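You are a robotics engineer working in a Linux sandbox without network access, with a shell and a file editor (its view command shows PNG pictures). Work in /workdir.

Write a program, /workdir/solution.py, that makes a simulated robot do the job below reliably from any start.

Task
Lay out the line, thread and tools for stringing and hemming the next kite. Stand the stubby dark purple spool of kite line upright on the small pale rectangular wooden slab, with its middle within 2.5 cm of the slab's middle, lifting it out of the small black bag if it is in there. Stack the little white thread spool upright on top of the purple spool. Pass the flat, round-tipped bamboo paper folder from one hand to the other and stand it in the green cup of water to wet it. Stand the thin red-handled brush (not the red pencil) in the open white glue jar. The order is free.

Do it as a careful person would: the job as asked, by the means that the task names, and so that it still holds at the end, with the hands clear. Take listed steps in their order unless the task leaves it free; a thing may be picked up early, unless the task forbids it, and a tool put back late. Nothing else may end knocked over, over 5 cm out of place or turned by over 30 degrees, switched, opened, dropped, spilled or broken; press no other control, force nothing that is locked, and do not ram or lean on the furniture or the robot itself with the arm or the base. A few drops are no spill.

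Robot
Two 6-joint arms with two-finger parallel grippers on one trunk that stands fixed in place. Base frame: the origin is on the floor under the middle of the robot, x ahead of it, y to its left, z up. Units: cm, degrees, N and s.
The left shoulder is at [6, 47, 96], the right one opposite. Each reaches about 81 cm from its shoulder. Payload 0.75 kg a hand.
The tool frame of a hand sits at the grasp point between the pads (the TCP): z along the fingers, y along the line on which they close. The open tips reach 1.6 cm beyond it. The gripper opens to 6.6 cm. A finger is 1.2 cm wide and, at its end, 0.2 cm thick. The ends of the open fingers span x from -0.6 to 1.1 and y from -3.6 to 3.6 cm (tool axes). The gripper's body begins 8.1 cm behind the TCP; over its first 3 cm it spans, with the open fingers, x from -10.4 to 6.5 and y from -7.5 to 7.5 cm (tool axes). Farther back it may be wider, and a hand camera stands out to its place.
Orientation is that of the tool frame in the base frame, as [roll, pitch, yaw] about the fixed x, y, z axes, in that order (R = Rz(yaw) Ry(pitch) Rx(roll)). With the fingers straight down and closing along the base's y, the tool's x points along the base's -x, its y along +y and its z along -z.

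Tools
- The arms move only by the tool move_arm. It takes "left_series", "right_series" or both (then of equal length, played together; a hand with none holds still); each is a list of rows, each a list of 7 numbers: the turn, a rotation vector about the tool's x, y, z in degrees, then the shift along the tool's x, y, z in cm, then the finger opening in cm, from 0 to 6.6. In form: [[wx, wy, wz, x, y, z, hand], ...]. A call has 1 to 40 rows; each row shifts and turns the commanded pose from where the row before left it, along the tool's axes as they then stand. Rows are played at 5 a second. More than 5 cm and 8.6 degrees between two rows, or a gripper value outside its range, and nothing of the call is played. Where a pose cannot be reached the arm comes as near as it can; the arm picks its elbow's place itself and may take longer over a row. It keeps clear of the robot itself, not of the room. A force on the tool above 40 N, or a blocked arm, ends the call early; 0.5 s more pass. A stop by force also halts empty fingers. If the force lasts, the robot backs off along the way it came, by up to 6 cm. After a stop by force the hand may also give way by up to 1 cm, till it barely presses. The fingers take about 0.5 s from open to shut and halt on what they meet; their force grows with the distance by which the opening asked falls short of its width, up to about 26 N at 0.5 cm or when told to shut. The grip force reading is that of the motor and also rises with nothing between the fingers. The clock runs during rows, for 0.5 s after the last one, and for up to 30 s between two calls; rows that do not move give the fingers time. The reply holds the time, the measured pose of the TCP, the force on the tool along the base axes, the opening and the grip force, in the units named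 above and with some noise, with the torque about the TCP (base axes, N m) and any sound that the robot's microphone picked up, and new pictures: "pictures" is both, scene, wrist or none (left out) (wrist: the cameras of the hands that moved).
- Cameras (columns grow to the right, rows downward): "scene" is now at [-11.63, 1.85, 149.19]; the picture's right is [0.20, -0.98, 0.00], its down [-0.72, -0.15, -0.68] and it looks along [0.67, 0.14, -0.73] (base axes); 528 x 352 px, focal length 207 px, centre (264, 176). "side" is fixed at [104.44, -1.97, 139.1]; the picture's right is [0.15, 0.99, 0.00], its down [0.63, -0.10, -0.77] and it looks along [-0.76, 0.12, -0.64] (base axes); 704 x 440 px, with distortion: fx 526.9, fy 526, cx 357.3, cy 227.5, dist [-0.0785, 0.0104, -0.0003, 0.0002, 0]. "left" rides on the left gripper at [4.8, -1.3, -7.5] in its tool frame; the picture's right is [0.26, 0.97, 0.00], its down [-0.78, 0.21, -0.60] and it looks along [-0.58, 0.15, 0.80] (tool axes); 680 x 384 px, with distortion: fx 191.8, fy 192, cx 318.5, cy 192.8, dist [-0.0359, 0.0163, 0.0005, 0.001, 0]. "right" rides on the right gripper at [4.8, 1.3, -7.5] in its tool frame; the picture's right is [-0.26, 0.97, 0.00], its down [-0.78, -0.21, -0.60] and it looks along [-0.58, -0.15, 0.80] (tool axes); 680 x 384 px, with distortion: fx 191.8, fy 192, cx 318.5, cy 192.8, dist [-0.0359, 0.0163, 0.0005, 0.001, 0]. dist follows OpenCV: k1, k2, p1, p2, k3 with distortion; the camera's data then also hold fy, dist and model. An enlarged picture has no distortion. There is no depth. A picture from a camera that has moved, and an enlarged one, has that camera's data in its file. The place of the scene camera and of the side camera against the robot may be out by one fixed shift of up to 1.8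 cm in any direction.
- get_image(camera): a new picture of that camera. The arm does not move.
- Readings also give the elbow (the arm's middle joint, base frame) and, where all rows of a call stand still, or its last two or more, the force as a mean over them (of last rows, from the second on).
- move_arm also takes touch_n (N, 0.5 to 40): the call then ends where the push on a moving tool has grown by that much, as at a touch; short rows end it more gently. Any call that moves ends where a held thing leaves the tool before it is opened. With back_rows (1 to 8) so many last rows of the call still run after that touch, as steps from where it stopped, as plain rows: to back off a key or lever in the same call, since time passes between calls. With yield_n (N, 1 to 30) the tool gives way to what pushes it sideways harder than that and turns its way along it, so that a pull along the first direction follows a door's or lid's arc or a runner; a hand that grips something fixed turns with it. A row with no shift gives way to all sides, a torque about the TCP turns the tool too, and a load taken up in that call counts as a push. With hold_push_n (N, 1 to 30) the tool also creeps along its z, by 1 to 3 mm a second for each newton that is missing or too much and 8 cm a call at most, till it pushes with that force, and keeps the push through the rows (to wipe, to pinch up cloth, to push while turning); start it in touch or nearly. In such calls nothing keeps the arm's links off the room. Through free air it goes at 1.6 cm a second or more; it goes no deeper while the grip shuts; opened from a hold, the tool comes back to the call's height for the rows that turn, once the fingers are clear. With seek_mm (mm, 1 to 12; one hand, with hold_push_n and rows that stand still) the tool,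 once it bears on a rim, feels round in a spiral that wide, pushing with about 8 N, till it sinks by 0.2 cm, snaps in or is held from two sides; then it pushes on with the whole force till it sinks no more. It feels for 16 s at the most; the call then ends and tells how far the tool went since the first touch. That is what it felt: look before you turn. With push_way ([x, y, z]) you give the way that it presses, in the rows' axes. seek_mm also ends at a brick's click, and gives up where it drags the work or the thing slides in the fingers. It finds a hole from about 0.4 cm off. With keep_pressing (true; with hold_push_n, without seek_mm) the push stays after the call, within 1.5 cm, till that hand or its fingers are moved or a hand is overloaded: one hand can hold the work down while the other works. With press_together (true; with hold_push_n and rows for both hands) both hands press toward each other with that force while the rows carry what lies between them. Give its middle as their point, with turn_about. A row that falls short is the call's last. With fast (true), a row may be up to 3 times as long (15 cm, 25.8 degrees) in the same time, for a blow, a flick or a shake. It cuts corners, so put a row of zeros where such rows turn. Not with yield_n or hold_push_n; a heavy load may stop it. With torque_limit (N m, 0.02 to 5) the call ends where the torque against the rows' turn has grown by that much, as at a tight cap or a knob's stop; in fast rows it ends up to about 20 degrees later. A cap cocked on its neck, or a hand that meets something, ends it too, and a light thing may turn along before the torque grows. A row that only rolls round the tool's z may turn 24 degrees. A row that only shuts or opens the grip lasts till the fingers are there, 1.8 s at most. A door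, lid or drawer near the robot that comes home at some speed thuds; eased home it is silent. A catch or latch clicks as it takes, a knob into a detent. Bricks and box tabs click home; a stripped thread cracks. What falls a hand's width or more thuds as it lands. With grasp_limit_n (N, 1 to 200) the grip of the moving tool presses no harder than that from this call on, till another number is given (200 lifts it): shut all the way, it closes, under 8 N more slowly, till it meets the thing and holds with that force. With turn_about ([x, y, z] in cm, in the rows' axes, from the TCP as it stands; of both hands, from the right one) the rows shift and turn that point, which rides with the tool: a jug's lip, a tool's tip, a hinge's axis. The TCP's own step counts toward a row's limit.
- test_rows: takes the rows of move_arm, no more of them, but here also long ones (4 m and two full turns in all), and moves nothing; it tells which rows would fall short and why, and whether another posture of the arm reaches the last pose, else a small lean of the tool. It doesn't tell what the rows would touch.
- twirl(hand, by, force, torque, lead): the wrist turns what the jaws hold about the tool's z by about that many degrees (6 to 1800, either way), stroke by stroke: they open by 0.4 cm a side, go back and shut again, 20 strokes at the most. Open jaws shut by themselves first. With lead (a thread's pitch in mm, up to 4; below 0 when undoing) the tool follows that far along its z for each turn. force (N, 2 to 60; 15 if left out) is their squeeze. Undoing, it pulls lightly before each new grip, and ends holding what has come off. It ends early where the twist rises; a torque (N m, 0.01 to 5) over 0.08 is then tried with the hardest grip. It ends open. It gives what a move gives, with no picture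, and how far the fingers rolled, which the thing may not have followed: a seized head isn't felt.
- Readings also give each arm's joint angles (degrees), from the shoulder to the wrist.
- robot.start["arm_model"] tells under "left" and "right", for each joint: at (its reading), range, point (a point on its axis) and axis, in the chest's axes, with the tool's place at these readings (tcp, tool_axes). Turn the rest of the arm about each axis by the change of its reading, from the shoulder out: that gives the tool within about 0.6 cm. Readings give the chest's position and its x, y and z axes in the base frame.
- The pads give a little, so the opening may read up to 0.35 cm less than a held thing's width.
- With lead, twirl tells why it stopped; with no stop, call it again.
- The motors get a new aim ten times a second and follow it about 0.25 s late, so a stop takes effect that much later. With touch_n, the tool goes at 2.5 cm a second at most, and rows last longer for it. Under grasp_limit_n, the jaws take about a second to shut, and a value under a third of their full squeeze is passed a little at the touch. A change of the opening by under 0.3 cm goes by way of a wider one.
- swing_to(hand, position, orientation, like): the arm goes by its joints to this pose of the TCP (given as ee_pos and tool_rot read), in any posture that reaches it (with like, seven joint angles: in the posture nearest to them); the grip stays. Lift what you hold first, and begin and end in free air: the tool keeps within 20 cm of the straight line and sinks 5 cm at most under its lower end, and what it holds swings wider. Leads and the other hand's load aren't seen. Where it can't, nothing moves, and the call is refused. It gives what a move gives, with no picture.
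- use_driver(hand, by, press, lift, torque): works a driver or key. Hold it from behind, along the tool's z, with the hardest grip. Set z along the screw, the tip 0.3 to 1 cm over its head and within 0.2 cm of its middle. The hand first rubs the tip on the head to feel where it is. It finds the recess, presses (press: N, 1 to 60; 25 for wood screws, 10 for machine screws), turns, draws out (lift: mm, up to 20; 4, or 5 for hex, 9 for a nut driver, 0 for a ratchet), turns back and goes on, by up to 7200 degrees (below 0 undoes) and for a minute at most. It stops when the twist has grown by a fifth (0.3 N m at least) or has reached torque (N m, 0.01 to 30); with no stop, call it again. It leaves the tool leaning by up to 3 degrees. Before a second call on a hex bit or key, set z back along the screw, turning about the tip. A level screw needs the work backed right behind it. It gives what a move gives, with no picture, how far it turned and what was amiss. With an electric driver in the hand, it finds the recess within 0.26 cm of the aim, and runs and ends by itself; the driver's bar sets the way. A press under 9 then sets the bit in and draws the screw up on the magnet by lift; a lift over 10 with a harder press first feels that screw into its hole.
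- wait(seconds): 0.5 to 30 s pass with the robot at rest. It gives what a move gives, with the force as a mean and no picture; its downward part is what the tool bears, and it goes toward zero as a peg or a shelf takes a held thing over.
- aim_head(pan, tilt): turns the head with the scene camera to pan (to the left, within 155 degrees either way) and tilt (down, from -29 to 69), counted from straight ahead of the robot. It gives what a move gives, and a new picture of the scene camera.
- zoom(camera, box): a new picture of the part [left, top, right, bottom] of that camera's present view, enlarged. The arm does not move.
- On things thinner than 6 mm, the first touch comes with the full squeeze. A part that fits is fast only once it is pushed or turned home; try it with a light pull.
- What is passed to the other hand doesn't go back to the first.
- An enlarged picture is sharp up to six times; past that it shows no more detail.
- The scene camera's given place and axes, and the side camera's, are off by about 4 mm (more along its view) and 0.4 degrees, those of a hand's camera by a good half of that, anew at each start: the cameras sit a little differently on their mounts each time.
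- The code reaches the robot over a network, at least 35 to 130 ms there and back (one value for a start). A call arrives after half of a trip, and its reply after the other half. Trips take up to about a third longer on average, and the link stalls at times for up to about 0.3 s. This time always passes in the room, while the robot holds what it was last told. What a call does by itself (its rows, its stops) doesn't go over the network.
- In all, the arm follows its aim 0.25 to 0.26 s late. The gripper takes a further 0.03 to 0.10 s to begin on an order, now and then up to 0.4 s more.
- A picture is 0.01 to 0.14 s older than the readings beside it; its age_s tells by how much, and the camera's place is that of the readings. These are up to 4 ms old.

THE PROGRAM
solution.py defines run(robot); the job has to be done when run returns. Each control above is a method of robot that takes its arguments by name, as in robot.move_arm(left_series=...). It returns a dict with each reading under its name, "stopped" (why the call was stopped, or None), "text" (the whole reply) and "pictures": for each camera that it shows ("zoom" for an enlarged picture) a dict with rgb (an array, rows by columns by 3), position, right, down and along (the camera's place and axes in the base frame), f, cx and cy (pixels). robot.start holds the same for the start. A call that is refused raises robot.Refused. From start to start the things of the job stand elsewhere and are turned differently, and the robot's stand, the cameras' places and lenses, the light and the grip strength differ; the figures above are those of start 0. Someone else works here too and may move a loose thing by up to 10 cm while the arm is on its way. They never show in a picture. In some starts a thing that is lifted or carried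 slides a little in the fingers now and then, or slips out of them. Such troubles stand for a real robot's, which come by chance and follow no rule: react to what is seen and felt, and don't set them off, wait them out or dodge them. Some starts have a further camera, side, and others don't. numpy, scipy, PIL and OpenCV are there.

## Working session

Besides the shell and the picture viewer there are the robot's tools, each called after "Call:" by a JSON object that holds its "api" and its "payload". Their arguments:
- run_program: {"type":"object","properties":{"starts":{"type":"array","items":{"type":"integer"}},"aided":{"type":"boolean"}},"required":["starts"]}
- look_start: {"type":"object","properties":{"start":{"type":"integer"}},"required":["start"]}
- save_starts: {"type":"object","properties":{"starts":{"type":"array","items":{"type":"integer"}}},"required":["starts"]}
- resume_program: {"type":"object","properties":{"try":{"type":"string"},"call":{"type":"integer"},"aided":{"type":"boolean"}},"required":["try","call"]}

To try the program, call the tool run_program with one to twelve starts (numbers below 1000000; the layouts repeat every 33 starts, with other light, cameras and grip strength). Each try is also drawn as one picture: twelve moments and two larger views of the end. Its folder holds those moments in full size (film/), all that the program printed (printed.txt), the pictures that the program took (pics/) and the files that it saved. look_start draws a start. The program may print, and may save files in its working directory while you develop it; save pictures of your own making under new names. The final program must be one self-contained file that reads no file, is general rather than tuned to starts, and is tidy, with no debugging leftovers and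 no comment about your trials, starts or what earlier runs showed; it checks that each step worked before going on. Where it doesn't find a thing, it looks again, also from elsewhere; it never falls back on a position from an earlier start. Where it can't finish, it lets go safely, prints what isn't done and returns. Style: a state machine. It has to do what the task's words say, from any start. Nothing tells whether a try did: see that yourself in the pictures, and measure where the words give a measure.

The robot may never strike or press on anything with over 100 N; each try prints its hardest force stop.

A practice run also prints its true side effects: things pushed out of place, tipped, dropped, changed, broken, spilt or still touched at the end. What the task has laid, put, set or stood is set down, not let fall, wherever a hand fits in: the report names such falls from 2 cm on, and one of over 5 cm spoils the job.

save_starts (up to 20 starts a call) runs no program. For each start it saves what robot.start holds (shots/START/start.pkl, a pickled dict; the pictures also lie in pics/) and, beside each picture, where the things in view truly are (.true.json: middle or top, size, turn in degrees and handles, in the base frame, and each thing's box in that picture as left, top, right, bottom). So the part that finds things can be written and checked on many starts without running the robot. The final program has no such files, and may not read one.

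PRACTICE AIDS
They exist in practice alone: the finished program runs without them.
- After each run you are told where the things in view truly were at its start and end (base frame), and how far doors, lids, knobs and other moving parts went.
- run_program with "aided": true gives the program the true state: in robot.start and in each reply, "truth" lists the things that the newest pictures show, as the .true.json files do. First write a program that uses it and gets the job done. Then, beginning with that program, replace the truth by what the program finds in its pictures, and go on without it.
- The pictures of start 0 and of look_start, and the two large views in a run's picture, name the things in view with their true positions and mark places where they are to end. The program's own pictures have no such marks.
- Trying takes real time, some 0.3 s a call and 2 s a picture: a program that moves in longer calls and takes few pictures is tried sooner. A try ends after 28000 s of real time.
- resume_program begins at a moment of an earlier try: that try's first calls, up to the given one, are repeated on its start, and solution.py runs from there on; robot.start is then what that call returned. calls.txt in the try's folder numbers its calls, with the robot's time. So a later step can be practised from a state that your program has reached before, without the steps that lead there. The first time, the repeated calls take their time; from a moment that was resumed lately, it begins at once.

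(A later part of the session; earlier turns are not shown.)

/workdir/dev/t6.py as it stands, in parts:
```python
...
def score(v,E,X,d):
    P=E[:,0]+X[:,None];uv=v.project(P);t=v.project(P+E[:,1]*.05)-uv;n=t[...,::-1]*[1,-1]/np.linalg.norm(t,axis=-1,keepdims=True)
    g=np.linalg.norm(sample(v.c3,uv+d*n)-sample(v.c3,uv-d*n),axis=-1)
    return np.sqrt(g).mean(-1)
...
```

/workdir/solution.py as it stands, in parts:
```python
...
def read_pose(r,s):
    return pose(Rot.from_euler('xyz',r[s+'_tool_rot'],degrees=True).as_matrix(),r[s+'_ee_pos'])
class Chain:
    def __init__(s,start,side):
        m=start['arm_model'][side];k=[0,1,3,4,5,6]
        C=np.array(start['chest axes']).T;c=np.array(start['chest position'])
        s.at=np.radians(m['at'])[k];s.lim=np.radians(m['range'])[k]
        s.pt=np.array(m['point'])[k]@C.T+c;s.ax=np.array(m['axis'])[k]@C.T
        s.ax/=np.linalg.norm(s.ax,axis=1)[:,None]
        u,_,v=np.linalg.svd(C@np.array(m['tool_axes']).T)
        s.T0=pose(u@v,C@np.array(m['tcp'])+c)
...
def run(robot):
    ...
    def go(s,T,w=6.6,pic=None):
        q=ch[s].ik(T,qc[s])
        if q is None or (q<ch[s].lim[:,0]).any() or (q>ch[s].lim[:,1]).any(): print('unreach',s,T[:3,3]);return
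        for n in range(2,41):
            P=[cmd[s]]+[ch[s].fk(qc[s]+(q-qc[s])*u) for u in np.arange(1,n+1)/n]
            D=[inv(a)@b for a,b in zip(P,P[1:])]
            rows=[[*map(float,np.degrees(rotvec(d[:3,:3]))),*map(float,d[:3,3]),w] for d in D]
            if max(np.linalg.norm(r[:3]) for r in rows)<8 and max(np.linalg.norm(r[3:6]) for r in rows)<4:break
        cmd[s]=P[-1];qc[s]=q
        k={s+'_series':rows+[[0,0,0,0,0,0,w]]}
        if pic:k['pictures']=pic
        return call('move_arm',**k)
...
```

View /tmp/a.jpg

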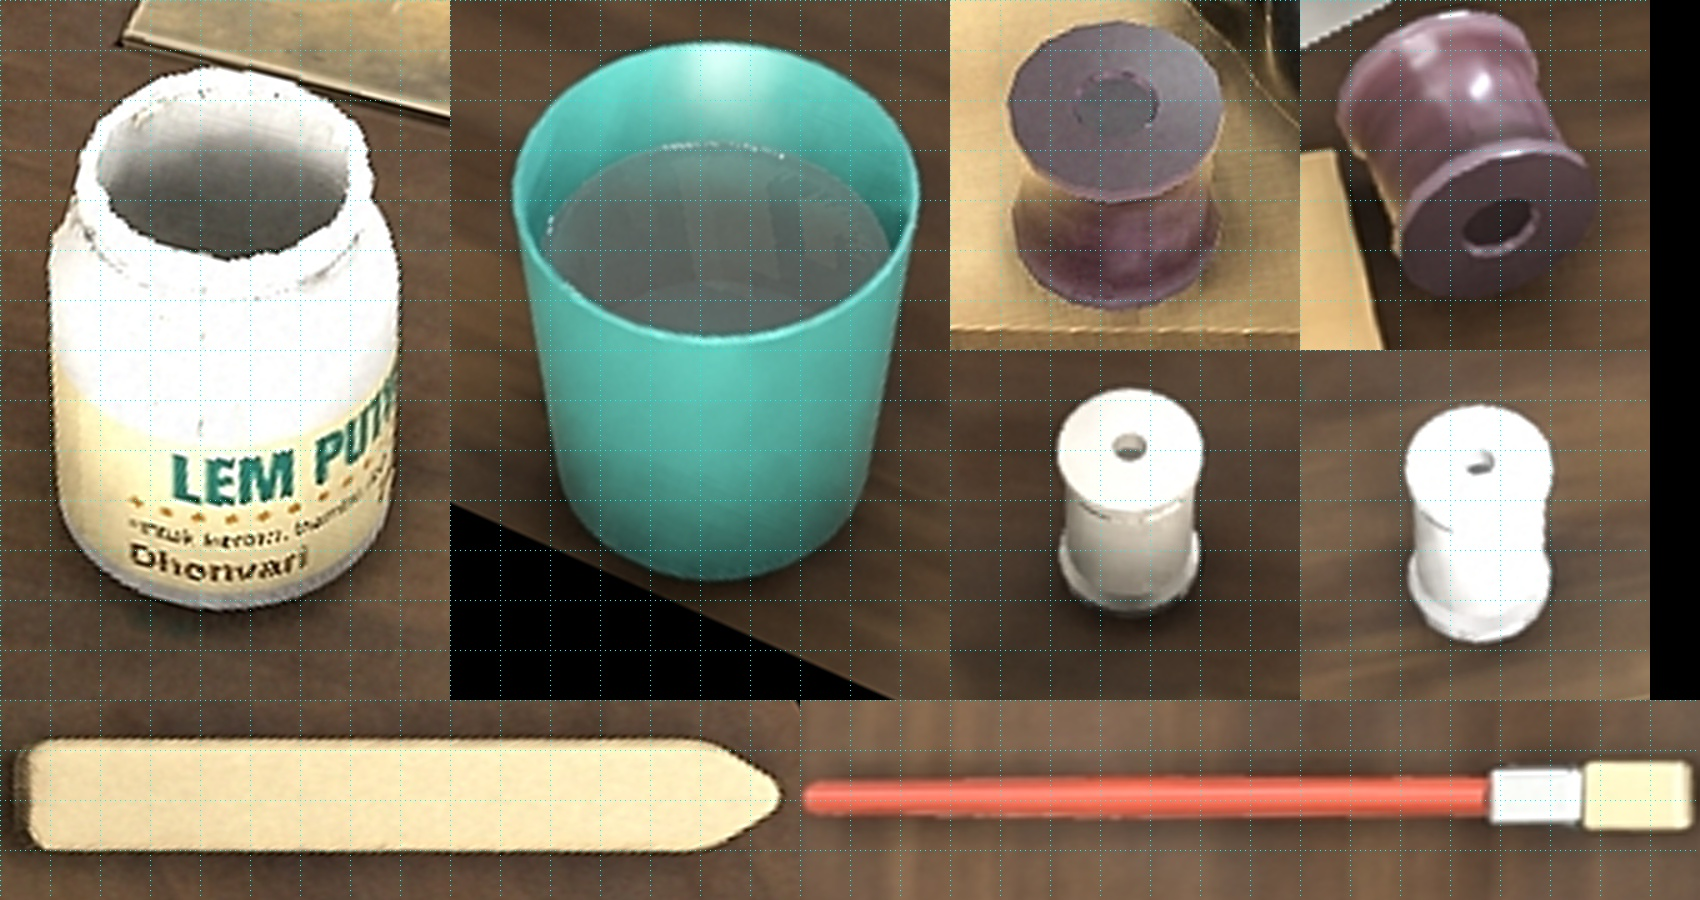

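```bash
mkdir -p /workdir/src; cd /workdir/src; cat > 10_geometry.py <<'E'
"""Lays out the line, thread, paper folder and glue brush for the next kite.

Lengths are in cm and angles in radians, unless a name or a comment says degrees.
Everything is placed in one frame, that of the table as the scene camera sees it. Each hand
finds its own true pose in that frame by matching the wood grain in its camera's pictures.
"""
import itertools
from dataclasses import dataclass
from enum import Enum, auto
from functools import cached_property

import cv2
import numpy as np
from scipy import ndimage
from scipy.spatial.transform import Rotation

SIDES = ("left", "right")
X, Y, Z = np.eye(3)
DEG = np.pi / 180
TABLE = 71.8  # height given to the table top; the hands learn where that is for them


# ---------------------------------------------------------------- geometry

def rot(vector):
    """Rotation matrices from rotation vectors."""
    vector = np.array(vector, float)
    flat = Rotation.from_rotvec(vector.reshape(-1, 3)).as_matrix()
    return flat.reshape(vector.shape[:-1] + (3, 3))


def about(axis, angle):
    return rot(np.asarray(angle, float)[..., None] * axis)


def rotvec(matrix):
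    return Rotation.from_matrix(matrix).as_rotvec()


def pose(turn=np.eye(3), place=(0, 0, 0)):
    """4 x 4 poses; either part may be a stack."""
    turn, place = np.asarray(turn), np.asarray(place)
    out = np.zeros(np.broadcast_shapes(turn.shape[:-2], place.shape[:-1]) + (4, 4))
    out[..., :3, :3], out[..., :3, 3], out[..., 3, 3] = turn, place, 1
    return out


def inv(poses):
    return np.linalg.inv(poses)


def apply(poses, points):
    return np.asarray(points) @ poses[..., :3, :3].swapaxes(-1, -2) + poses[..., None, :3, 3]


def shifted(poses, by):
    return pose(place=by) @ poses


def difference(a, b):
    """Shift and rotation vector that lead from pose b to pose a."""
    return np.r_[a[:3, 3] - b[:3, 3], rotvec(a[:3, :3] @ b[:3, :3].T)]


def length(vectors):
    return np.linalg.norm(vectors, axis=-1)


def unit(vectors):
    return vectors / np.maximum(length(vectors), 1e-9)[..., None]


def bearing(vectors):
    return np.arctan2(vectors[..., 1], vectors[..., 0])


def level(angle):
    """Horizontal unit vectors at these bearings."""
    angle = np.asarray(angle, float)
    return np.stack([np.cos(angle), np.sin(angle), np.zeros_like(angle)], -1)


def combinations(*choices):
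    """One flat array for each list of choices; together they run through all combinations."""
    return [a.ravel() for a in np.meshgrid(*choices, indexing="ij")]


def lattice(xs, ys, zs):
    return np.stack(combinations(xs, ys, zs), -1).astype(float)


def hand_turn(heading, tilt):
    """Tool axes with level jaws and the fingers tilted from straight down toward the heading."""
    return about(Z, heading) @ about(Y, -np.asarray(tilt)) @ np.diag([-1.0, 1.0, -1.0])


def climb(score, spread, rounds=6, tries=160):
    """Maximises a vectorised score near zero by a random search that narrows."""
    dice = np.random.default_rng(0)
    best, spread = np.zeros(len(spread)), np.array(spread, float)
    for _ in range(rounds):
        trial = best + dice.normal(size=(tries, len(best))) * spread
        trial[0] = best
        best, spread = trial[np.argmax(score(trial))], spread * 0.55
    return best


E
cat > 20_arm.py <<'E'
# ---------------------------------------------------------------- arms

OPEN = 6.6
FINGERTIP = 1.6  # how far the tips reach beyond the TCP
PAD_MIDDLE = 0.3  # tool x of the pads' middle line


def hand_parts(opening):
    """Corners of the convex pieces of a hand, in its tool frame; the fingers come first."""
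    wedge = np.array([[-0.15, 0, 1.6], [0.9, 0, 1.6], [-0.15, 0.1, 1.6], [0.9, 0.1, 1.6],
                      [-1.25, 0, -5.2], [2.0, 0, -5.2], [-0.9, 2.8, -3], [1.6, 2.8, -3]])
    knuckle = np.vstack([lattice([-1, 1.9], [1.6, 4], [-3.1]), lattice([-1.4, 2.2], [0, 4.6], [-4.8, -7])])
    fingers = [(part + [0, opening / 2, 0]) * [1, sign, 1] for sign in (-1, 1) for part in (wedge, knuckle)]
    return fingers + [lattice([-3.5, 3.5], [-7.5, 7.5], [-7.5, -11]),
                      lattice([-10.4, 6.5], [-3.2, 3.2], [-7.5, -13]),
                      lattice([-3.5, 3.5], [-3.5, 3.5], [-11, -23])]


class Arm:
    """Kinematics of one arm, with what has been learnt of its errors and its friction.

    The angles are waist, shoulder, elbow, forearm roll, wrist pitch and wrist roll; all are
    zero with the arm stretched level along x.
    """

    AXES = (Z, Y, Y, X, Y, X)
    TOOL = about(Y, 90 * DEG)
    # Joint offsets, sag of four joints, tool shift and turn, table shift, turn and scale.
    ERROR_SPREAD = np.r_[np.array([0.8, 0.6, 0.7, 2.2, 1.5, 3, 0.6, 0.3, 0.3, 0.4]) * DEG,
                         [0.1] * 3, [0.3 * DEG] * 3, [1.5] * 3, [0.4 * DEG] * 3, 0.007]
    DRIFT = np.r_[[0.06 * DEG] * 6, [0] * 17]
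    PICTURE_SPREAD = np.r_[[0.03] * 3, [0.12 * DEG] * 3]

    def __init__(self, start, side):
        self.side = side
        model, joints = start["arm_model"][side], [0, 1, 3, 4, 5, 6]
        chest = pose(np.array(start["chest axes"]).T, start["chest position"])
        chain = apply(chest, [model["point"][i] for i in (1, 3, 5)] + [model["tcp"]])
        self.shoulder, self.links = chain[0], length(np.diff(chain, axis=0))
        self.errors = np.zeros(len(self.ERROR_SPREAD))
        self.doubt = np.diag(self.ERROR_SPREAD ** 2)
        # How far the command leads each joint while that turns backward and forward.
        self.lead = np.array([[-0.15, -1.3, -0.4, -0.2, -0.3, -0.15], [0.15, 0.6, 0.4, 0.2, 0.2, 0.15]]) * DEG
        self.read(start)
        self.command, self.aim_known, self.jaws = self.angles, False, OPEN
        self.camera = inv(self.reading) @ camera_pose(start["pictures"][side])

        axes = np.array(model["axis"])[joints] @ chest[:3, :3].T
        sense = np.sign([a @ t @ b for a, t, b in zip(axes, self.link_turns(self.angles), self.AXES)])
        travel = (np.array(model["range"]) - np.array(model["at"])[:, None])[joints] * DEG
        self.limits = np.sort(self.angles[:, None] + sense[:, None] * travel).T
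        self.limits[0, [2, 4]] = 10 * DEG, 15 * DEG  # off the straight elbow and wrist
        self.limits[:, 3] = -130 * DEG, 130 * DEG

    def read(self, reply):
        turn = Rotation.from_euler("xyz", reply[self.side + "_tool_rot"], degrees=True)
        self.reading = pose(turn.as_matrix(), reply[self.side + "_ee_pos"])
        self.angles = self.ideal_angles(self.reading)
        self.opening = reply[self.side + "_gripper_width"]

    def link_turns(self, angles):
        turns = [about(axis, angles[..., i]) for i, axis in enumerate(self.AXES)]
        return list(itertools.accumulate(turns, np.matmul))

    def skeleton(self, angles):
        """Elbow, wrist and tool pose of the arm as built."""
        turns = self.link_turns(angles)
        elbow = self.shoulder + turns[1][..., 0] * self.links[0]
        wrist = elbow + turns[2][..., 0] * self.links[1]
        return elbow, wrist, pose(turns[5] @ self.TOOL, wrist + turns[5][..., 0] * self.links[2])

    def ideal_angles(self, poses):
        upper, fore, hand = self.links
        reach = poses[..., :3, 3] - hand * poses[..., :3, 2] - self.shoulder
        elbow = np.arccos(np.clip((length(reach) ** 2 - upper ** 2 - fore ** 2) / (2 * upper * fore), -1, 1))
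        shoulder = (-np.arctan2(reach[..., 2], length(reach[..., :2]))
                    - np.arctan2(fore * np.sin(elbow), upper + fore * np.cos(elbow)))
        forearm = about(Z, bearing(reach)) @ about(Y, shoulder + elbow)
        m = forearm.swapaxes(-1, -2) @ poses[..., :3, :3] @ self.TOOL.T
        return np.stack([bearing(reach), shoulder, elbow, np.arctan2(m[..., 1, 0], -m[..., 2, 0]),
                         np.arccos(np.clip(m[..., 0, 0], -1, 1)), np.arctan2(m[..., 0, 1], m[..., 0, 2])], -1)

    @staticmethod
    def joint_errors(angles, errors):
        _, shoulder, elbow, roll, pitch, _ = np.moveaxis(angles, -1, 0)
        fore, zero = shoulder + elbow, np.zeros_like(roll)
        load = np.stack([zero, (np.cos(shoulder) + np.cos(fore)) * 0.7, np.cos(fore),
                         np.cos(fore) * np.sin(roll) * np.sin(pitch),
                         np.cos(fore) * np.cos(roll) * np.cos(pitch) - np.sin(fore) * np.sin(pitch), zero], -1)
        return errors[:6] + load * np.r_[0, errors[6:10], 0]

    def true_pose(self, angles, errors=None):
        """Where the tool really is when the joints read these angles."""
        e = self.errors if errors is None else errors
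        tool = self.skeleton(angles + self.joint_errors(angles, e))[2] @ pose(rot(e[13:16]), e[10:13])
        tool[..., :3, 3] = (tool[..., :3, 3] - self.shoulder) * (1 + e[22])
        return pose(rot(e[19:22]), self.shoulder + e[16:19]) @ tool

    def angles_for(self, poses):
        """What the joints must read for the tool to really be at these poses."""
        e = self.errors
        tool = inv(pose(rot(e[19:22]), self.shoulder + e[16:19])) @ poses
        tool[..., :3, 3] = tool[..., :3, 3] / (1 + e[22]) + self.shoulder
        angles = self.ideal_angles(tool @ inv(pose(rot(e[13:16]), e[10:13])))
        return angles - self.joint_errors(angles - e[:6], e)

    @property
    def pose(self):
        return self.true_pose(self.angles)

    def slack(self, poses):
        """Degrees left to the nearest joint limit; below zero where a pose is out of reach."""
        angles = self.angles_for(poses)
        return np.minimum(angles - self.limits[0], self.limits[1] - angles).min(-1) / DEG

    def learn(self, camera, covariance):
        """Kalman update of the errors from a measured pose of the hand's camera."""
        def predict(errors):
            return self.true_pose(self.angles, errors) @ self.camera

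        expected = predict(self.errors)
        slope = np.array([difference(predict(self.errors + step), expected)
                          for step in np.eye(len(self.errors)) * 1e-4]).T / 1e-4
        doubt = self.doubt + np.diag(self.DRIFT ** 2)
        noise = covariance + np.diag(self.PICTURE_SPREAD ** 2)
        gain = doubt @ slope.T @ inv(slope @ doubt @ slope.T + noise)
        self.errors = self.errors + gain @ difference(camera, expected)
        self.doubt = doubt - gain @ slope @ doubt

    def commands_along(self, angles):
        """Joint commands that lead the wanted angles by as much as friction holds them back."""
        lead, commands = self.command - self.angles, []
        for before, after in zip([self.angles, *angles], angles):
            lead = np.clip(lead + 10 * (after - before), *self.lead)
            commands.append(after + lead)
        return np.array(commands)

    def learn_friction(self, wanted, moved):
        """Adapts the leads of the joints that were still being dragged when a move ended."""
        for way, sign in enumerate((-1, 1)):
            dragged = np.isclose(self.command - wanted, self.lead[way]) & (moved * sign > 0.1 * DEG)
            self.lead[way] += dragged * np.clip(0.7 * (wanted - self.angles), -0.4 * DEG, 0.4 * DEG)
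        self.lead = np.sort(np.clip(self.lead, -2.5 * DEG, 1.5 * DEG), axis=0)


E
cat > 30_view.py <<'E'
# ---------------------------------------------------------------- pictures

# From red, green and blue to brightness, red over blue, and green over both.
OPPONENT = np.float32([[1 / 3, 1 / 3, 1 / 3], [1, 0, -1], [-0.5, 1, -0.5]]).T

# Colours as boxes (lowest, highest) of those three, in logarithms and counted from the table's.
COLOURS = {
    "wood": [((-0.55, -0.24, -0.09), (0.55, 0.24, 0.09))],
    "pale": [((0.3, -0.33, 0.0), (3, 0.3, 0.2))],
    "white": [((0.1, -0.75, -0.05), (3, -0.22, 0.06))],
    "light": [((0.45, -0.75, -0.06), (3, 0.2, 0.2))],
    "green": [((-0.6, -3, 0.13), (3, -0.7, 1))],
    "red": [((-0.9, 0.2, -1), (1.2, 3, -0.09))],
    "purple": [((-0.7, -0.8, -0.5), (1.6, -0.05, -0.06)), ((0, -0.8, -0.5), (3, -0.38, 0.0))],
    "black": [((-4, -0.9, -0.1), (-0.4, -0.2, 0.1))],
}
COLOUR_FADE = np.float32([0.25, 0.12, 0.04])


def blur(image, sigma):
    return cv2.GaussianBlur(image, (0, 0), sigma)


def sample(image, pixels, outside=0):
    """Values of an image at any array of (column, row) places."""
    flat = pixels.reshape(-1, 2).astype(np.float32)
    padded = np.pad(flat, ((0, -len(flat) % 1024), (0, 0))).reshape(-1, 1024, 2)
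    values = cv2.remap(image, padded, None, cv2.INTER_LINEAR, borderValue=outside)
    return values.reshape(-1, *image.shape[2:])[:len(flat)].reshape(pixels.shape[:-1] + image.shape[2:])


def disc(radius):
    return cv2.getStructuringElement(cv2.MORPH_ELLIPSE, (2 * round(radius) + 1,) * 2)


def erode(mask, radius):
    return cv2.erode(np.uint8(mask), disc(radius)) > 0


def dilate(mask, radius):
    return cv2.dilate(np.uint8(mask), disc(radius)) > 0


def likeness(colour, name):
    """From 0 to 1: how well colours, counted from the table's, fit a named one."""
    depth = [np.minimum(colour - np.float32(low), np.float32(high) - colour) / COLOUR_FADE
             for low, high in COLOURS[name]]
    inside = [np.minimum(np.minimum(d[..., 0], d[..., 1]), d[..., 2]) for d in depth]
    return np.clip(np.max(inside, 0) + 0.5, 0, 1)


def camera_pose(picture):
    axes = np.array([picture["right"], picture["down"], picture["along"]]).T
    return pose(Rotation.from_matrix(axes).as_matrix(), picture["position"])


class View:
    """A picture, the camera that took it, and the part of it that the robot leaves clear."""

    def __init__(self, picture, camera):
        self.rgb, self.pose = picture["rgb"], camera
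        self.focal = np.float32([picture["f"], picture.get("fy", picture["f"])])
        self.centre = np.float32([picture["cx"], picture["cy"]]) - 0.5
        self.distortion = picture.get("dist")
        self.clear = np.ones(self.rgb.shape[:2], np.float32)
        self.wood = None
        self.masks = {}

    @cached_property
    def colour(self):
        return blur(np.log(self.rgb.astype(np.float32) + 6) @ OPPONENT, 0.8)

    @cached_property
    def tone(self):
        """The picture on a scale on which light and dark edges count about alike."""
        return blur(np.sqrt(self.rgb.astype(np.float32)) @ OPPONENT * np.float32([1, 1.5, 2.5]), 0.8)

    def mask(self, name):
        if name not in self.masks:
            self.masks[name] = likeness(self.colour - self.wood, name)
        return self.masks[name]

    def project(self, points, camera=None):
        camera = np.float32(self.pose if camera is None else camera)
        local = (np.float32(points) - camera[:3, 3]) @ camera[:3, :3]
        flat = local[..., :2] / np.maximum(local[..., 2:], 1e-3)
        if self.distortion is not None:
            k1, k2, p1, p2 = map(float, self.distortion[:4])
            x, y = np.moveaxis(np.clip(flat, -4, 4), -1, 0)
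            r2 = x * x + y * y
            gain = 1 + k1 * r2 + k2 * r2 * r2 + 2 * p1 * y + 2 * p2 * x
            flat = np.stack([x * gain + p2 * r2, y * gain + p1 * r2], -1)
        return np.clip(flat * self.focal + self.centre, -1e4, 1e4)

    def pixel_size(self, point):
        return float(length(point - self.pose[:3, 3]) / self.focal[0])

    def cover(self, corners):
        """Marks what a convex body hides."""
        local = apply(inv(self.pose), corners)
        if local[:, 2].max() > 1:
            pixels = local[:, :2] / np.maximum(local[:, 2:], 0.3) * self.focal + self.centre
            hull = cv2.convexHull(np.int32(pixels))
            cv2.fillConvexPoly(self.clear, hull, 0)
            cv2.polylines(self.clear, [hull], True, 0, 5)


def mount_error(views):
    """How far a hand's camera sits off its given place, from the outline of the open fingers.

    The views are posed in the tool frame.
    """
    points, tangents = [], []
    for mirror in ([1, 1, 1], [1, -1, 1]):
        front, back = np.array([0.9, 3.3, 1.58]), np.array([-0.13, 3.3, 1.58])
        for start, run, count in ((front, back - front, 10), (back, [-0.65, 0, -4], 20),
                                  (front - 0.03 * Y, [0.465, 1.83, -3], 20)):
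            points.append((start + np.outer(np.linspace(0.08, 0.92, count), run)) * mirror)
            tangents.append(np.tile(unit(np.multiply(run, mirror)), (count, 1)))
    points, tangents = np.vstack(points), np.vstack(tangents)
    along = views[0].project(points + 0.05 * tangents) - views[0].project(points)
    across = unit(along[:, ::-1] * [1, -1])

    def contrast(errors, gap):
        pixels = views[0].project(points - errors[:, None])
        steps = [sample(v.tone, pixels + gap * across) - sample(v.tone, pixels - gap * across) for v in views]
        return np.sqrt(length(np.array(steps))).mean((0, 2))

    rough = climb(lambda e: contrast(e, 2.5), [0.22, 0.18, 0.3], rounds=2, tries=1500)
    return rough + climb(lambda e: contrast(rough + e, 1), [0.05, 0.05, 0.1], rounds=7)


class TableMap:
    """The table top's extent and wood grain, against which the hands' cameras are located."""

    CORNER, SIZE = np.array([14.0, -50.0]), np.array([68.0, 112.0])
    LEVELS = ((0.4, 0.4, 1.6), (0.2, 0.18, 0.9))  # cell, finest and coarsest grain

    def __init__(self, view):
        self.layers = []
        for stage, (cell, _, _) in enumerate(self.LEVELS):
            xs, ys = [np.arange(low, low + size, cell) for low, size in zip(self.CORNER, self.SIZE)]
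            points = np.float32(lattice(xs, ys, [TABLE])).reshape(len(xs), len(ys), 3)
            pixels = view.project(points)
            colour = sample(blur(view.colour, cell * 5), pixels)
            middle = (np.abs(points[..., :2] - self.CORNER - self.SIZE / 2) < self.SIZE / 4).all(-1)
            wood = likeness(colour - np.median(colour[middle], 0), "wood") * sample(view.clear, pixels) > 0.5
            patches = ndimage.label(erode(wood, 1 / cell))[0]
            largest = patches == np.argmax(np.bincount(patches[middle])[1:]) + 1
            outline = cv2.convexHull(np.int32(np.argwhere(largest)[:, ::-1]))
            top = dilate(cv2.fillConvexPoly(np.zeros(wood.shape, np.uint8), outline, 1), 0.4 / cell)
            wood = erode(wood, 0.4 / cell) & top
            self.layers.append((points, self.grain(colour, wood, stage), wood))
            if stage == 0:
                self.bare = points[wood]
                edge = ndimage.distance_transform_edt
                self.inland = np.float32(edge(top) - edge(~top)) * cell + 0.6

    def margin(self, points):
        """How far inside the table's edge these points lie."""
        return sample(self.inland, ((points[..., :2] - self.CORNER) / self.LEVELS[0][0])[..., ::-1], -20)

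    def colour_in(self, view):
        """The table's colour in a view; None if it shows too little of it."""
        pixels = view.project(self.bare)
        colours = sample(view.colour, pixels)[sample(view.clear, pixels) > 0.99]
        colours = colours[colours[:, 1] > 0.15]
        return np.median(colours, 0) if len(colours) > 80 else None

    def grain(self, colour, wood, stage):
        cell, fine, coarse = self.LEVELS[stage]
        weight = np.float32(wood)

        def smooth(image, size):
            return blur(image * weight, size / cell) / (blur(weight, size / cell) + 1e-4)

        band = smooth(colour[..., 0], fine) - smooth(colour[..., 0], coarse)
        return band / np.sqrt(smooth(band * band, 1.5 * coarse) + 0.015 ** 2) * weight

    def window(self, camera, stage):
        """The part of the map that a hand's camera sees in useful detail."""
        cell, radius = self.LEVELS[stage][0], min(40, 10 + 1.5 * (camera[2, 3] - TABLE))
        middle = np.clip(camera[:2, 3] + camera[:2, 2] * radius * 0.5 - self.CORNER, 0, self.SIZE)
        low, high = np.int32(np.maximum(middle - radius, 0) / cell), np.int32((middle + radius) / cell)
        return [layer[low[0]:high[0], low[1]:high[1]] for layer in self.layers[stage]]

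    def rectify(self, view, camera, points, stage):
        """The grain that a view shows at these table points, where it does, and how sharply."""
        cell, pixels = self.LEVELS[stage][0], view.project(points, camera)
        rays = points - np.float32(camera[:3, 3])
        footprint = (rays * rays).sum(-1) / np.abs(rays[..., 2]) / view.focal[0]
        colour = sample(view.colour, pixels)
        wood = likeness(blur(colour, 0.8) - view.wood, "wood") * sample(view.clear, pixels) > 0.5
        wood = erode(wood & (footprint < 0.7), 0.4 / cell)
        return self.grain(colour, wood, stage), wood, rays, 1 / (1 + (footprint / 0.3) ** 2)

    def search(self, view, turns, reach):
        """The likeliest camera poses among these turns, each shifted to where it fits best."""
        cell, camera = self.LEVELS[0][0], view.pose
        points, known, _ = self.window(camera, 0)
        seen, _, rays, weight = self.rectify(view, camera, points, 0)
        seen, pad, size = np.float32(seen * weight), int(reach / cell), seen.shape[::-1]
        known = np.pad(known, pad)
        marks = np.float32([[0.3, 0.3], [0.7, 0.3], [0.7, 0.7], [0.3, 0.7]]) * np.float32(size)
        sights = rays[0, 0] + np.c_[marks[:, ::-1] * cell, np.zeros(4)]
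        found = []
        for turn in rot(turns):
            turned = sights @ turn.T
            landed = (turned * (sights[:, 2:] / turned[:, 2:]) - rays[0, 0])[:, 1::-1] / cell
            warped = cv2.warpPerspective(seen, cv2.getPerspectiveTransform(marks, np.float32(landed)), size)
            match = cv2.matchTemplate(known, warped, cv2.TM_CCORR) / (np.linalg.norm(warped) + 1e-6)
            shift = (np.array(np.unravel_index(match.argmax(), match.shape)) - pad) * cell
            found.append((match.max(), pose(turn @ camera[:3, :3], camera[:3, 3] + np.r_[shift, 0])))
        return [camera for _, camera in sorted(found, key=lambda entry: -entry[0])[:4]]

    def align(self, view, camera, stage):
        """Gauss-Newton fit of a camera's pose. Gives the correlation, pose and covariance."""
        cell = self.LEVELS[stage][0]
        points, known, mapped = self.window(camera, stage)
        for _ in range(20):
            seen, wood, rays, weight = self.rectify(view, camera, points, stage)
            use = erode(wood & mapped, 1)
            if weight[use].sum() * cell ** 2 < 25:
                return 0, camera, None
            gx, gy = [slope[use] for slope in np.gradient((seen + known) / 2, cell)]
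            a, b, rays, weight = seen[use], known[use], rays[use], weight[use]
            pull = np.stack([gx, gy, -(gx * rays[:, 0] + gy * rays[:, 1]) / rays[:, 2]], 1)
            slope, trust = np.float64(np.hstack([pull, np.cross(rays, pull)])), weight / (1 + (a - b) ** 2)
            normal = slope.T @ (slope * trust[:, None]) + np.diag([5] * 3 + [2000] * 3)
            step = 1.4 * np.linalg.solve(normal, slope.T @ (trust * (a - b)))
            camera = pose(rot(step[3:]) @ camera[:3, :3], camera[:3, 3] + step[:3])
            if length(step[:3]) + 20 * length(step[3:]) < 0.08 * cell:
                break
        match = (weight * a * b).sum() / np.sqrt((weight * a * a).sum() * (weight * b * b).sum())
        return match, camera, inv(normal) * 0.5 * max(0.1, 1 - match) / cell ** 2

    def locate(self, view):
        """The true pose of a hand's camera and its covariance; None where the grain won't tell."""
        steps = np.arange(-6, 7, 3) * DEG
        for turns, reach in ((np.zeros((1, 3)), 2), (lattice(steps, steps, np.arange(-9, 10, 3) * DEG), 5)):
            for guess in self.search(view, turns, reach):
                match, camera, _ = self.align(view, guess, 0)
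                if match > 0.55:
                    match, camera, covariance = self.align(view, camera, 1)
                    if match > 0.5:
                        return camera, covariance
        return None


E
cat > 40_rig.py <<'E'
# ---------------------------------------------------------------- the robot

class Setback(Exception):
    """A step did not work out; the job looks afresh and tries again."""


def between(arm, start, end):
    """Poses on a straight line, turned as the joints would turn the tool on their own way."""
    a, b = arm.angles_for(start), arm.angles_for(end)
    count = int(max(length(end[:3, 3] - start[:3, 3]) / 1.5, np.abs(b - a).max() / (5 * DEG))) + 2
    share = np.linspace(0, 1, count)[1:, None]
    poses = arm.true_pose(a + share * (b - a))
    poses[:, :3, 3] = start[:3, 3] + share * (end[:3, 3] - start[:3, 3])
    return poses


def route(arm, stops):
    """The poses from where the hand is through all the stops."""
    stops = [arm.pose, *stops]
    return np.concatenate([between(arm, a, b) for a, b in zip(stops, stops[1:])])


class Rig:
    """Moves the arms and takes the pictures."""

    WORKPLACE = np.array([43.0, 5.0, TABLE])

    def __init__(self, robot):
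        self.robot = robot
        self.arms = {side: Arm(robot.start, side) for side in SIDES}
        self.head = robot.start["pictures"]["scene"]
        self.head_error = np.zeros(3)
        self.table = None
        self.wood = {}

    def call(self, control, **arguments):
        try:
            reply = getattr(self.robot, control)(**arguments)
        except self.robot.Refused as refusal:
            raise Setback(f"{control} was refused: {refusal}") from refusal
        if "left_ee_pos" in reply:
            for arm in self.arms.values():
                arm.read(reply)
        return reply

    def swing(self, arm, target):
        """Goes to a pose by an absolute order, after which the commanded pose is known."""
        angles = arm.angles_for(target)
        aim = arm.skeleton(angles)[2]
        turn = Rotation.from_matrix(aim[:3, :3]).as_euler("xyz", degrees=True)
        reply = self.call("swing_to", hand=arm.side, position=aim[:3, 3].tolist(), orientation=turn.tolist())
        self.finish(arm, angles, reply)

    def finish(self, arm, command, reply):
        arm.aim_known = not reply["stopped"]
        arm.command = command if arm.aim_known else arm.angles
        if reply["stopped"]:
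            raise Setback(f"the {arm.side} arm was stopped: {reply['stopped']}")

    def play(self, arm, commands, openings):
        """Plays joint commands as rows of move_arm."""
        for first in range(0, len(commands), 40):
            part = commands[first:first + 40]
            aims = arm.skeleton(np.vstack([arm.command, part]))[2]
            steps = inv(aims[:-1]) @ aims[1:]
            rows = np.c_[rotvec(steps[:, :3, :3]) / DEG, steps[:, :3, 3], openings[first:first + 40]]
            arm.jaws, known = rows[-1, 6], arm.aim_known
            self.finish(arm, part[-1], self.call("move_arm", **{arm.side + "_series": rows.round(5).tolist()}))
            arm.aim_known = known

    def move(self, arm, stops, speed=20.0, opening=None):
        """Moves smoothly through the stops, at up to about this many cm a second."""
        path = np.concatenate([[arm.pose], route(arm, stops)])
        angles, steps = arm.angles_for(path), inv(path[:-1]) @ path[1:]
        turning = min(7.0, 1.5 + speed * 0.4) * DEG
        rows = np.max([length(steps[:, :3, 3]) / (speed / 5), length(rotvec(steps[:, :3, :3])) / turning,
                       np.abs(np.diff(angles, axis=0)).max(1) / (1.3 * turning)], 0)
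        due = np.r_[0, np.cumsum(rows + 1e-6)]
        count = np.arange(int(np.ceil(due[-1] + 1.8)))
        pace = np.minimum(1, np.minimum((count + 1) / 2, (count[::-1] + 0.7) / 3))
        times = np.r_[np.cumsum(pace) / pace.sum(), 1] * due[-1]
        wanted = np.stack([np.interp(times, due, joint) for joint in angles.T], 1)
        before = arm.angles
        self.play(arm, arm.commands_along(wanted), np.full(len(wanted), arm.jaws if opening is None else opening))
        if arm.aim_known:
            arm.learn_friction(wanted[-1], arm.angles - before)

    def settle(self, arm, target, within=0.12):
        """Nudges the hand till it is on the target; gives how far off it stays."""
        for _ in range(2):
            if within < length(arm.pose[:3, 3] - target[:3, 3]) < 1.2:
                self.move(arm, [target], speed=3)
        return length(arm.pose[:3, 3] - target[:3, 3])

    def grip(self, arm, *openings):
        """Sets the jaws to each opening in turn while the arm stands still."""
        self.play(arm, np.tile(arm.command, (len(openings), 1)), np.clip(openings, 0, OPEN))

    def face_table(self):
        sight = self.WORKPLACE - self.head["position"]
        tilt = np.arctan2(-sight[2], length(sight[:2])) / DEG
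        self.head = self.call("aim_head", pan=0.0, tilt=float(tilt))["pictures"]["scene"]

    def prepare(self, view, camera):
        """Marks what the arms hide in a view and finds the table's colour in it."""
        for arm in self.arms.values():
            parts = hand_parts(arm.opening)
            for part in parts[:4] if camera == arm.side else parts:
                view.cover(apply(arm.pose, part))
            if camera != arm.side:
                elbow, wrist, _ = arm.skeleton(arm.angles)
                girth = lattice(*[[-3.5, 3.5]] * 3)
                view.cover(np.vstack([arm.shoulder + girth, elbow + girth]))
                view.cover(np.vstack([elbow + girth, wrist + girth]))
        if self.table:
            wood = self.table.colour_in(view)
            view.wood = self.wood[camera] = self.wood.get(camera, self.wood.get("scene")) if wood is None else wood
        return view

    def scene_view(self, point=WORKPLACE, tiles=2, focal=850):
        """An enlarged picture from the scene camera, put together from tiles x tiles zooms."""
        size = np.array(self.head["rgb"].shape[1::-1])
        span = np.round(size / np.gcd(*size) * np.ceil(np.gcd(*size) * self.head["f"] / focal))
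        middle = View(self.head, camera_pose(self.head)).project(point + self.head_error)
        corner = np.clip(np.round(middle - span * tiles / 2), 0, size - span * tiles)

        def tile(column, row):
            low = corner + span * [column, row]
            return self.call("zoom", camera="scene", box=[int(v) for v in (*low, *(low + span))])["pictures"]["zoom"]

        grid = [[tile(column, row) for column in range(tiles)] for row in range(tiles)]
        picture = dict(grid[0][0], rgb=np.vstack([np.hstack([t["rgb"] for t in row]) for row in grid]))
        return self.prepare(View(picture, shifted(camera_pose(picture), -self.head_error)), "scene")

    def hand_picture(self, arm):
        return self.call("get_image", camera=arm.side)["pictures"][arm.side]

    def hand_view(self, arm, picture=None):
        """A picture from a hand's camera, by which the arm also learns where it really is."""
        view = self.prepare(View(picture or self.hand_picture(arm), arm.pose @ arm.camera), arm.side)
        located = self.table.locate(view)
        if located:
            arm.learn(*located)
            view.pose = arm.pose @ arm.camera
        return view


E
cat > ../dev/rec.py <<'E'


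# ---- development recorder
import pickle as _pickle, time as _time, traceback as _tb
class _Rec:
    def __init__(s, robot):
        s._r = robot; s.start = robot.start; s.Refused = robot.Refused; s.log = []
    def __getattr__(s, name):
        def f(**k):
            try: r = getattr(s._r, name)(**k)
            except s.Refused as e:
                s.log.append((name, k, str(e))); raise
            s.log.append((name, k, r)); return r
        return f
_run = run
def run(robot):
    rec = _Rec(robot)
    try: _run(rec)
    except Exception: print(_tb.format_exc())
    _pickle.dump((robot.start, rec.log, globals().get('_EXTRA')), open('log.pkl', 'wb'))
E
cat > ../dev/exp_touch.py <<'E'
_EXTRA=[]
PARK={'left':pose(hand_turn(-75*DEG,25*DEG),[38,42,100]),'right':pose(hand_turn(80*DEG,25*DEG),[42,-37,100])}
def boot(robot):
    rig=Rig(robot);pics={}
    for s,a in rig.arms.items(): rig.swing(a,PARK[s])
    rig.face_table()
    v=rig.scene_view();rig.table=TableMap(v);rig.prepare(v,'scene');V=[v]
    for s,a in rig.arms.items():
        p=rig.hand_picture(a)
        e=mount_error([View(p,a.camera),View(robot.start['pictures'][s],a.camera)]);a.camera=shifted(a.camera,e)
        V.append(rig.hand_view(a,p))
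    return rig,V
def run(robot):
    np.set_printoptions(precision=2,suppress=True,linewidth=200,sign=' ',floatmode='fixed')
    out=open('out.txt','w')
    rig,V=boot(robot)
    for s,h,xy in(('left',-60,[36,18]),('right',50,[31,-17])):
        a=rig.arms[s]
        for t in(0,35,-25):
            R=hand_turn(h*DEG,t*DEG)
            low=-min((R@[x,0,1.6])[2] for x in(-.13,.9))
            G=pose(R,[*xy,TABLE+low])
            if a.slack(G)<2: print(s,t,'unreach',a.slack(G),file=out);continue
            for dz in(9,4,.7,.4,.2,0,-.2,-.4,4):
                T=shifted(G,Z*dz)
                try: rig.move(a,[T],20 if dz>5 else 5,opening=2.5)
                except Setback as e: print(e,file=out);break
                pre=a.pose;r=robot.log[-1][2]
                v=rig.prepare(View(rig.hand_picture(a),a.pose@a.camera),s);loc=rig.table.locate(v)
                if loc and dz>3:a.learn(*loc)
                print(s,t,'%5.1f'%dz,'track',difference(pre,T)[:3],'meas',difference(loc[0]@inv(a.camera),T)*[1,1,1,57,57,57] if loc else None,r[s+'_ft_force'],a.lead[:,1:3].T.ravel()/DEG,file=out)
        rig.move(a,[shifted(a.pose,Z*12),PARK[s]],opening=OPEN)
    out.close()
E
cd /workdir; cat src/[1-4]*.py dev/exp_touch.py dev/rec.py > solution.py; python3 -c "
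import solution as S,pickle,numpy as np
st=pickle.load(open('shots/0/start.pkl','rb'))
for s in S.SIDES:
    a=S.Arm(st,s);print(np.round(a.limits/S.DEG),np.round(a.angles/S.DEG,1),np.abs(a.pose-a.reading).max(),a.links,a.slack(S.PARK[s]))
    a.errors=np.random.randn(23)*a.ERROR_SPREAD;print(np.abs(a.angles_for(a.pose)-a.angles).max())
"
```

```text
[[-175. -183.   10. -130.   15. -175.]
 [ 175.   -9.  167.  130.  126.  175.]] [-50.1 -72.7  71.8   0.   91.5 -50.1] 1.4210854715202004e-14 [30.58615705 30.00081392 19.97128188] 54.48538565442695
4.541716479700142e-05
[[-175. -183.   10. -130.   15. -175.]
 [ 175.   -9.  167.  130.  126.  175.]] [ 50.3 -70.6  66.7  -0.1  94.7  50.3] 1.4210854715202004e-14 [30.58503889 29.99771551 19.97142459] 55.35581580028424
1.3801884377606655e-05
```

Call:
{"api": "run_program", "payload": {"starts": [2,35]}}

```text
start 2: the program ran to its end; ended at 96 s after 83 calls; force stops 0; side effects: none; picture: runs/005_start2/film.png
truly, at the start (base frame, cm): line spool middle [57.5, -20.0, 73.8], turned -80.0 degrees; dye sample board middle [41.8, -4.4, 72.2], turned 179.0 degrees; thread spool middle [31.9, 2.9, 73.9], turned 161.0 degrees; bamboo paper folder middle [42.2, -23.0, 72.1], turned -116.0 degrees; rinse cup middle [39.4, 27.7, 76.1], turned -119.0 degrees; glue brush middle [49.7, 8.6, 72.1], turned -17.0 degrees; glue jar middle [50.9, 26.1, 76.4], turned -173.0 degrees; paper offcut middle [54.0, -8.7, 72.0], its own corners [[51.8, -4.8, 71.8], [52.8, -10.0, 72.2], [55.7, -13.0, 71.8], [54.9, -2.6, 71.8]], 100% lying open; paper offcut middle [57.2, -5.3, 71.9], its own corners [[55.0, -2.3, 71.8], [51.9, -4.5, 71.8], [60.8, -8.6, 71.8], [60.5, -5.3, 71.8]], 100% lying open; paper offcut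 middle [60.2, -2.0, 71.9], its own corners [[58.2, -0.7, 72.3], [58.5, -4.4, 71.9], [61.7, -5.5, 71.8], [61.8, 0.5, 71.8]], 100% lying open
truly, at the end (base frame, cm): line spool middle [57.5, -20.0, 73.8], turned -80.0 degrees; dye sample board middle [41.8, -4.4, 72.2], turned 179.0 degrees; thread spool middle [31.9, 2.9, 73.9], turned 161.0 degrees; bamboo paper folder middle [42.2, -23.0, 72.1], turned -116.0 degrees; rinse cup middle [39.4, 27.7, 76.1], turned -119.0 degrees; glue brush middle [49.7, 8.6, 72.1], turned -17.0 degrees; glue jar middle [50.9, 26.1, 76.4], turned -173.0 degrees; small open bag middle [55.5, -22.8, 73.4]; paper offcut middle [53.5, -15.8, 72.0], its own corners [[49.9, -14.4, 71.8], [51.0, -17.0, 71.8], [54.4, -17.3, 72.1], [56.8, -14.5, 71.8]], 100% lying open; paper offcut middle [57.3, -13.5, 72.0], its own corners [[55.2, -12.7, 71.9], [55.7, -13.7, 71.9], [59.5, -14.9, 71.8], [58.1, -12.8, 71.8]], 100% lying open; paper offcut middle [59.7, -11.4, 72.0], its own corners [[59.2, -8.9, 71.8], [58.3, -13.0, 71.8], [60.8, -12.3, 72.0], [60.9, -10.3, 71.8]], 100% lying open; paper offcut middle [54.0, -8.7, 72.0], its own corners [[51.8, -4.8, 71.8], [52.8, -10.0, 72.2], [55.7, -13.0, 71.8], [54.9, -2.6, 71.8]], 100% lying open; paper strip middle [73.3, -30.0, 72.0], its own corners [[64.8, -28.2, 72.0], [65.1, -30.7, 72.0], [82.0, -31.1, 72.0], [81.3, -29.0, 72.0]], 100% lying open; paper offcut middle [57.2, -5.3, 71.9], its own corners [[55.0, -2.3, 71.8], [51.9, -4.5, 71.8], [60.8, -8.6, 71.8], [60.5, -5.3, 71.8]], 100% lying open

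start 35: the program ran to its end; ended at 92 s after 83 calls; force stops 0; side effects: none; picture: runs/005_start35/film.png
truly, at the start (base frame, cm): line spool middle [57.5, -20.0, 73.8], turned -80.0 degrees; dye sample board middle [41.8, -4.4, 72.2], turned 179.0 degrees; thread spool middle [31.9, 2.9, 73.9], turned 161.0 degrees; bamboo paper folder middle [42.2, -23.0, 72.1], turned -116.0 degrees; rinse cup middle [39.4, 27.7, 76.1], turned -119.0 degrees; glue brush middle [49.7, 8.6, 72.1], turned -17.0 degrees; glue jar middle [50.9, 26.1, 76.4], turned -173.0 degrees; paper offcut middle [53.5, -15.8, 72.0], its own corners [[49.9, -14.4, 71.8], [51.0, -17.0, 71.8], [54.4, -17.3, 72.1], [56.8, -14.5, 71.8]], 100% lying open; paper offcut middle [54.0, -8.7, 72.0], its own corners [[51.8, -4.8, 71.8], [52.8, -10.0, 72.2], [55.7, -13.0, 71.8], [54.9, -2.6, 71.8]], 100% lying open; small open bag middle [55.5, -22.8, 73.4]; paper offcut middle [57.3, -13.5, 72.0], its own corners [[55.2, -12.7, 71.9], [55.7, -13.7, 71.9], [59.5, -14.9, 71.8], [58.1, -12.8, 71.8]], 100% lying open; paper offcut middle [57.2, -5.3, 71.9], its own corners [[55.0, -2.3, 71.8], [51.9, -4.5, 71.8], [60.8, -8.6, 71.8], [60.5, -5.3, 71.8]], 100% lying open; paper offcut middle [59.7, -11.4, 72.0], its own corners [[59.2, -8.9, 71.8], [58.3, -13.0, 71.8], [60.8, -12.3, 72.0], [60.9, -10.3, 71.8]], 100% lying open; paper offcut middle [60.2, -2.0, 71.9], its own corners [[58.2, -0.7, 72.3], [58.5, -4.4, 71.9], [61.7, -5.5, 71.8], [61.8, 0.5, 71.8]], 100% lying open
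truly, at the end (base frame, cm): line spool middle [57.5, -20.0, 73.8], turned -80.0 degrees; dye sample board middle [41.8, -4.4, 72.2], turned 179.0 degrees; thread spool middle [31.9, 2.9, 73.9], turned 161.0 degrees; bamboo paper folder middle [42.2, -23.0, 72.1], turned -116.0 degrees; rinse cup middle [39.4, 27.7, 76.1], turned -119.0 degrees; glue brush middle [49.7, 8.6, 72.1], turned -17.0 degrees; glue jar middle [50.9, 26.1, 76.4], turned -173.0 degrees; small open bag middle [55.5, -22.8, 73.4]; paper offcut middle [53.5, -15.8, 72.0], its own corners [[49.9, -14.4, 71.8], [51.0, -17.0, 71.8], [54.4, -17.3, 72.1], [56.8, -14.5, 71.8]], 100% lying open; paper offcut middle [57.3, -13.5, 72.0], its own corners [[55.2, -12.7, 71.9], [55.7, -13.7, 71.9], [59.5, -14.9, 71.8], [58.1, -12.8, 71.8]], 100% lying open; paper offcut middle [59.7, -11.4, 72.0], its own corners [[59.2, -8.9, 71.8], [58.3, -13.0, 71.8], [60.8, -12.3, 72.0], [60.9, -10.3, 71.8]], 100% lying open; paper offcut middle [54.0, -8.7, 72.0], its own corners [[51.8, -4.8, 71.8], [52.8, -10.0, 72.2], [55.7, -13.0, 71.8], [54.9, -2.6, 71.8]], 100% lying open; paper strip middle [73.3, -30.0, 72.0], its own corners [[64.8, -28.2, 72.0], [65.1, -30.7, 72.0], [82.0, -31.1, 72.0], [81.3, -29.0, 72.0]], 100% lying open; paper offcut middle [57.2, -5.3, 71.9], its own corners [[55.0, -2.3, 71.8], [51.9, -4.5, 71.8], [60.8, -8.6, 71.8], [60.5, -5.3, 71.8]], 100% lying open
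```

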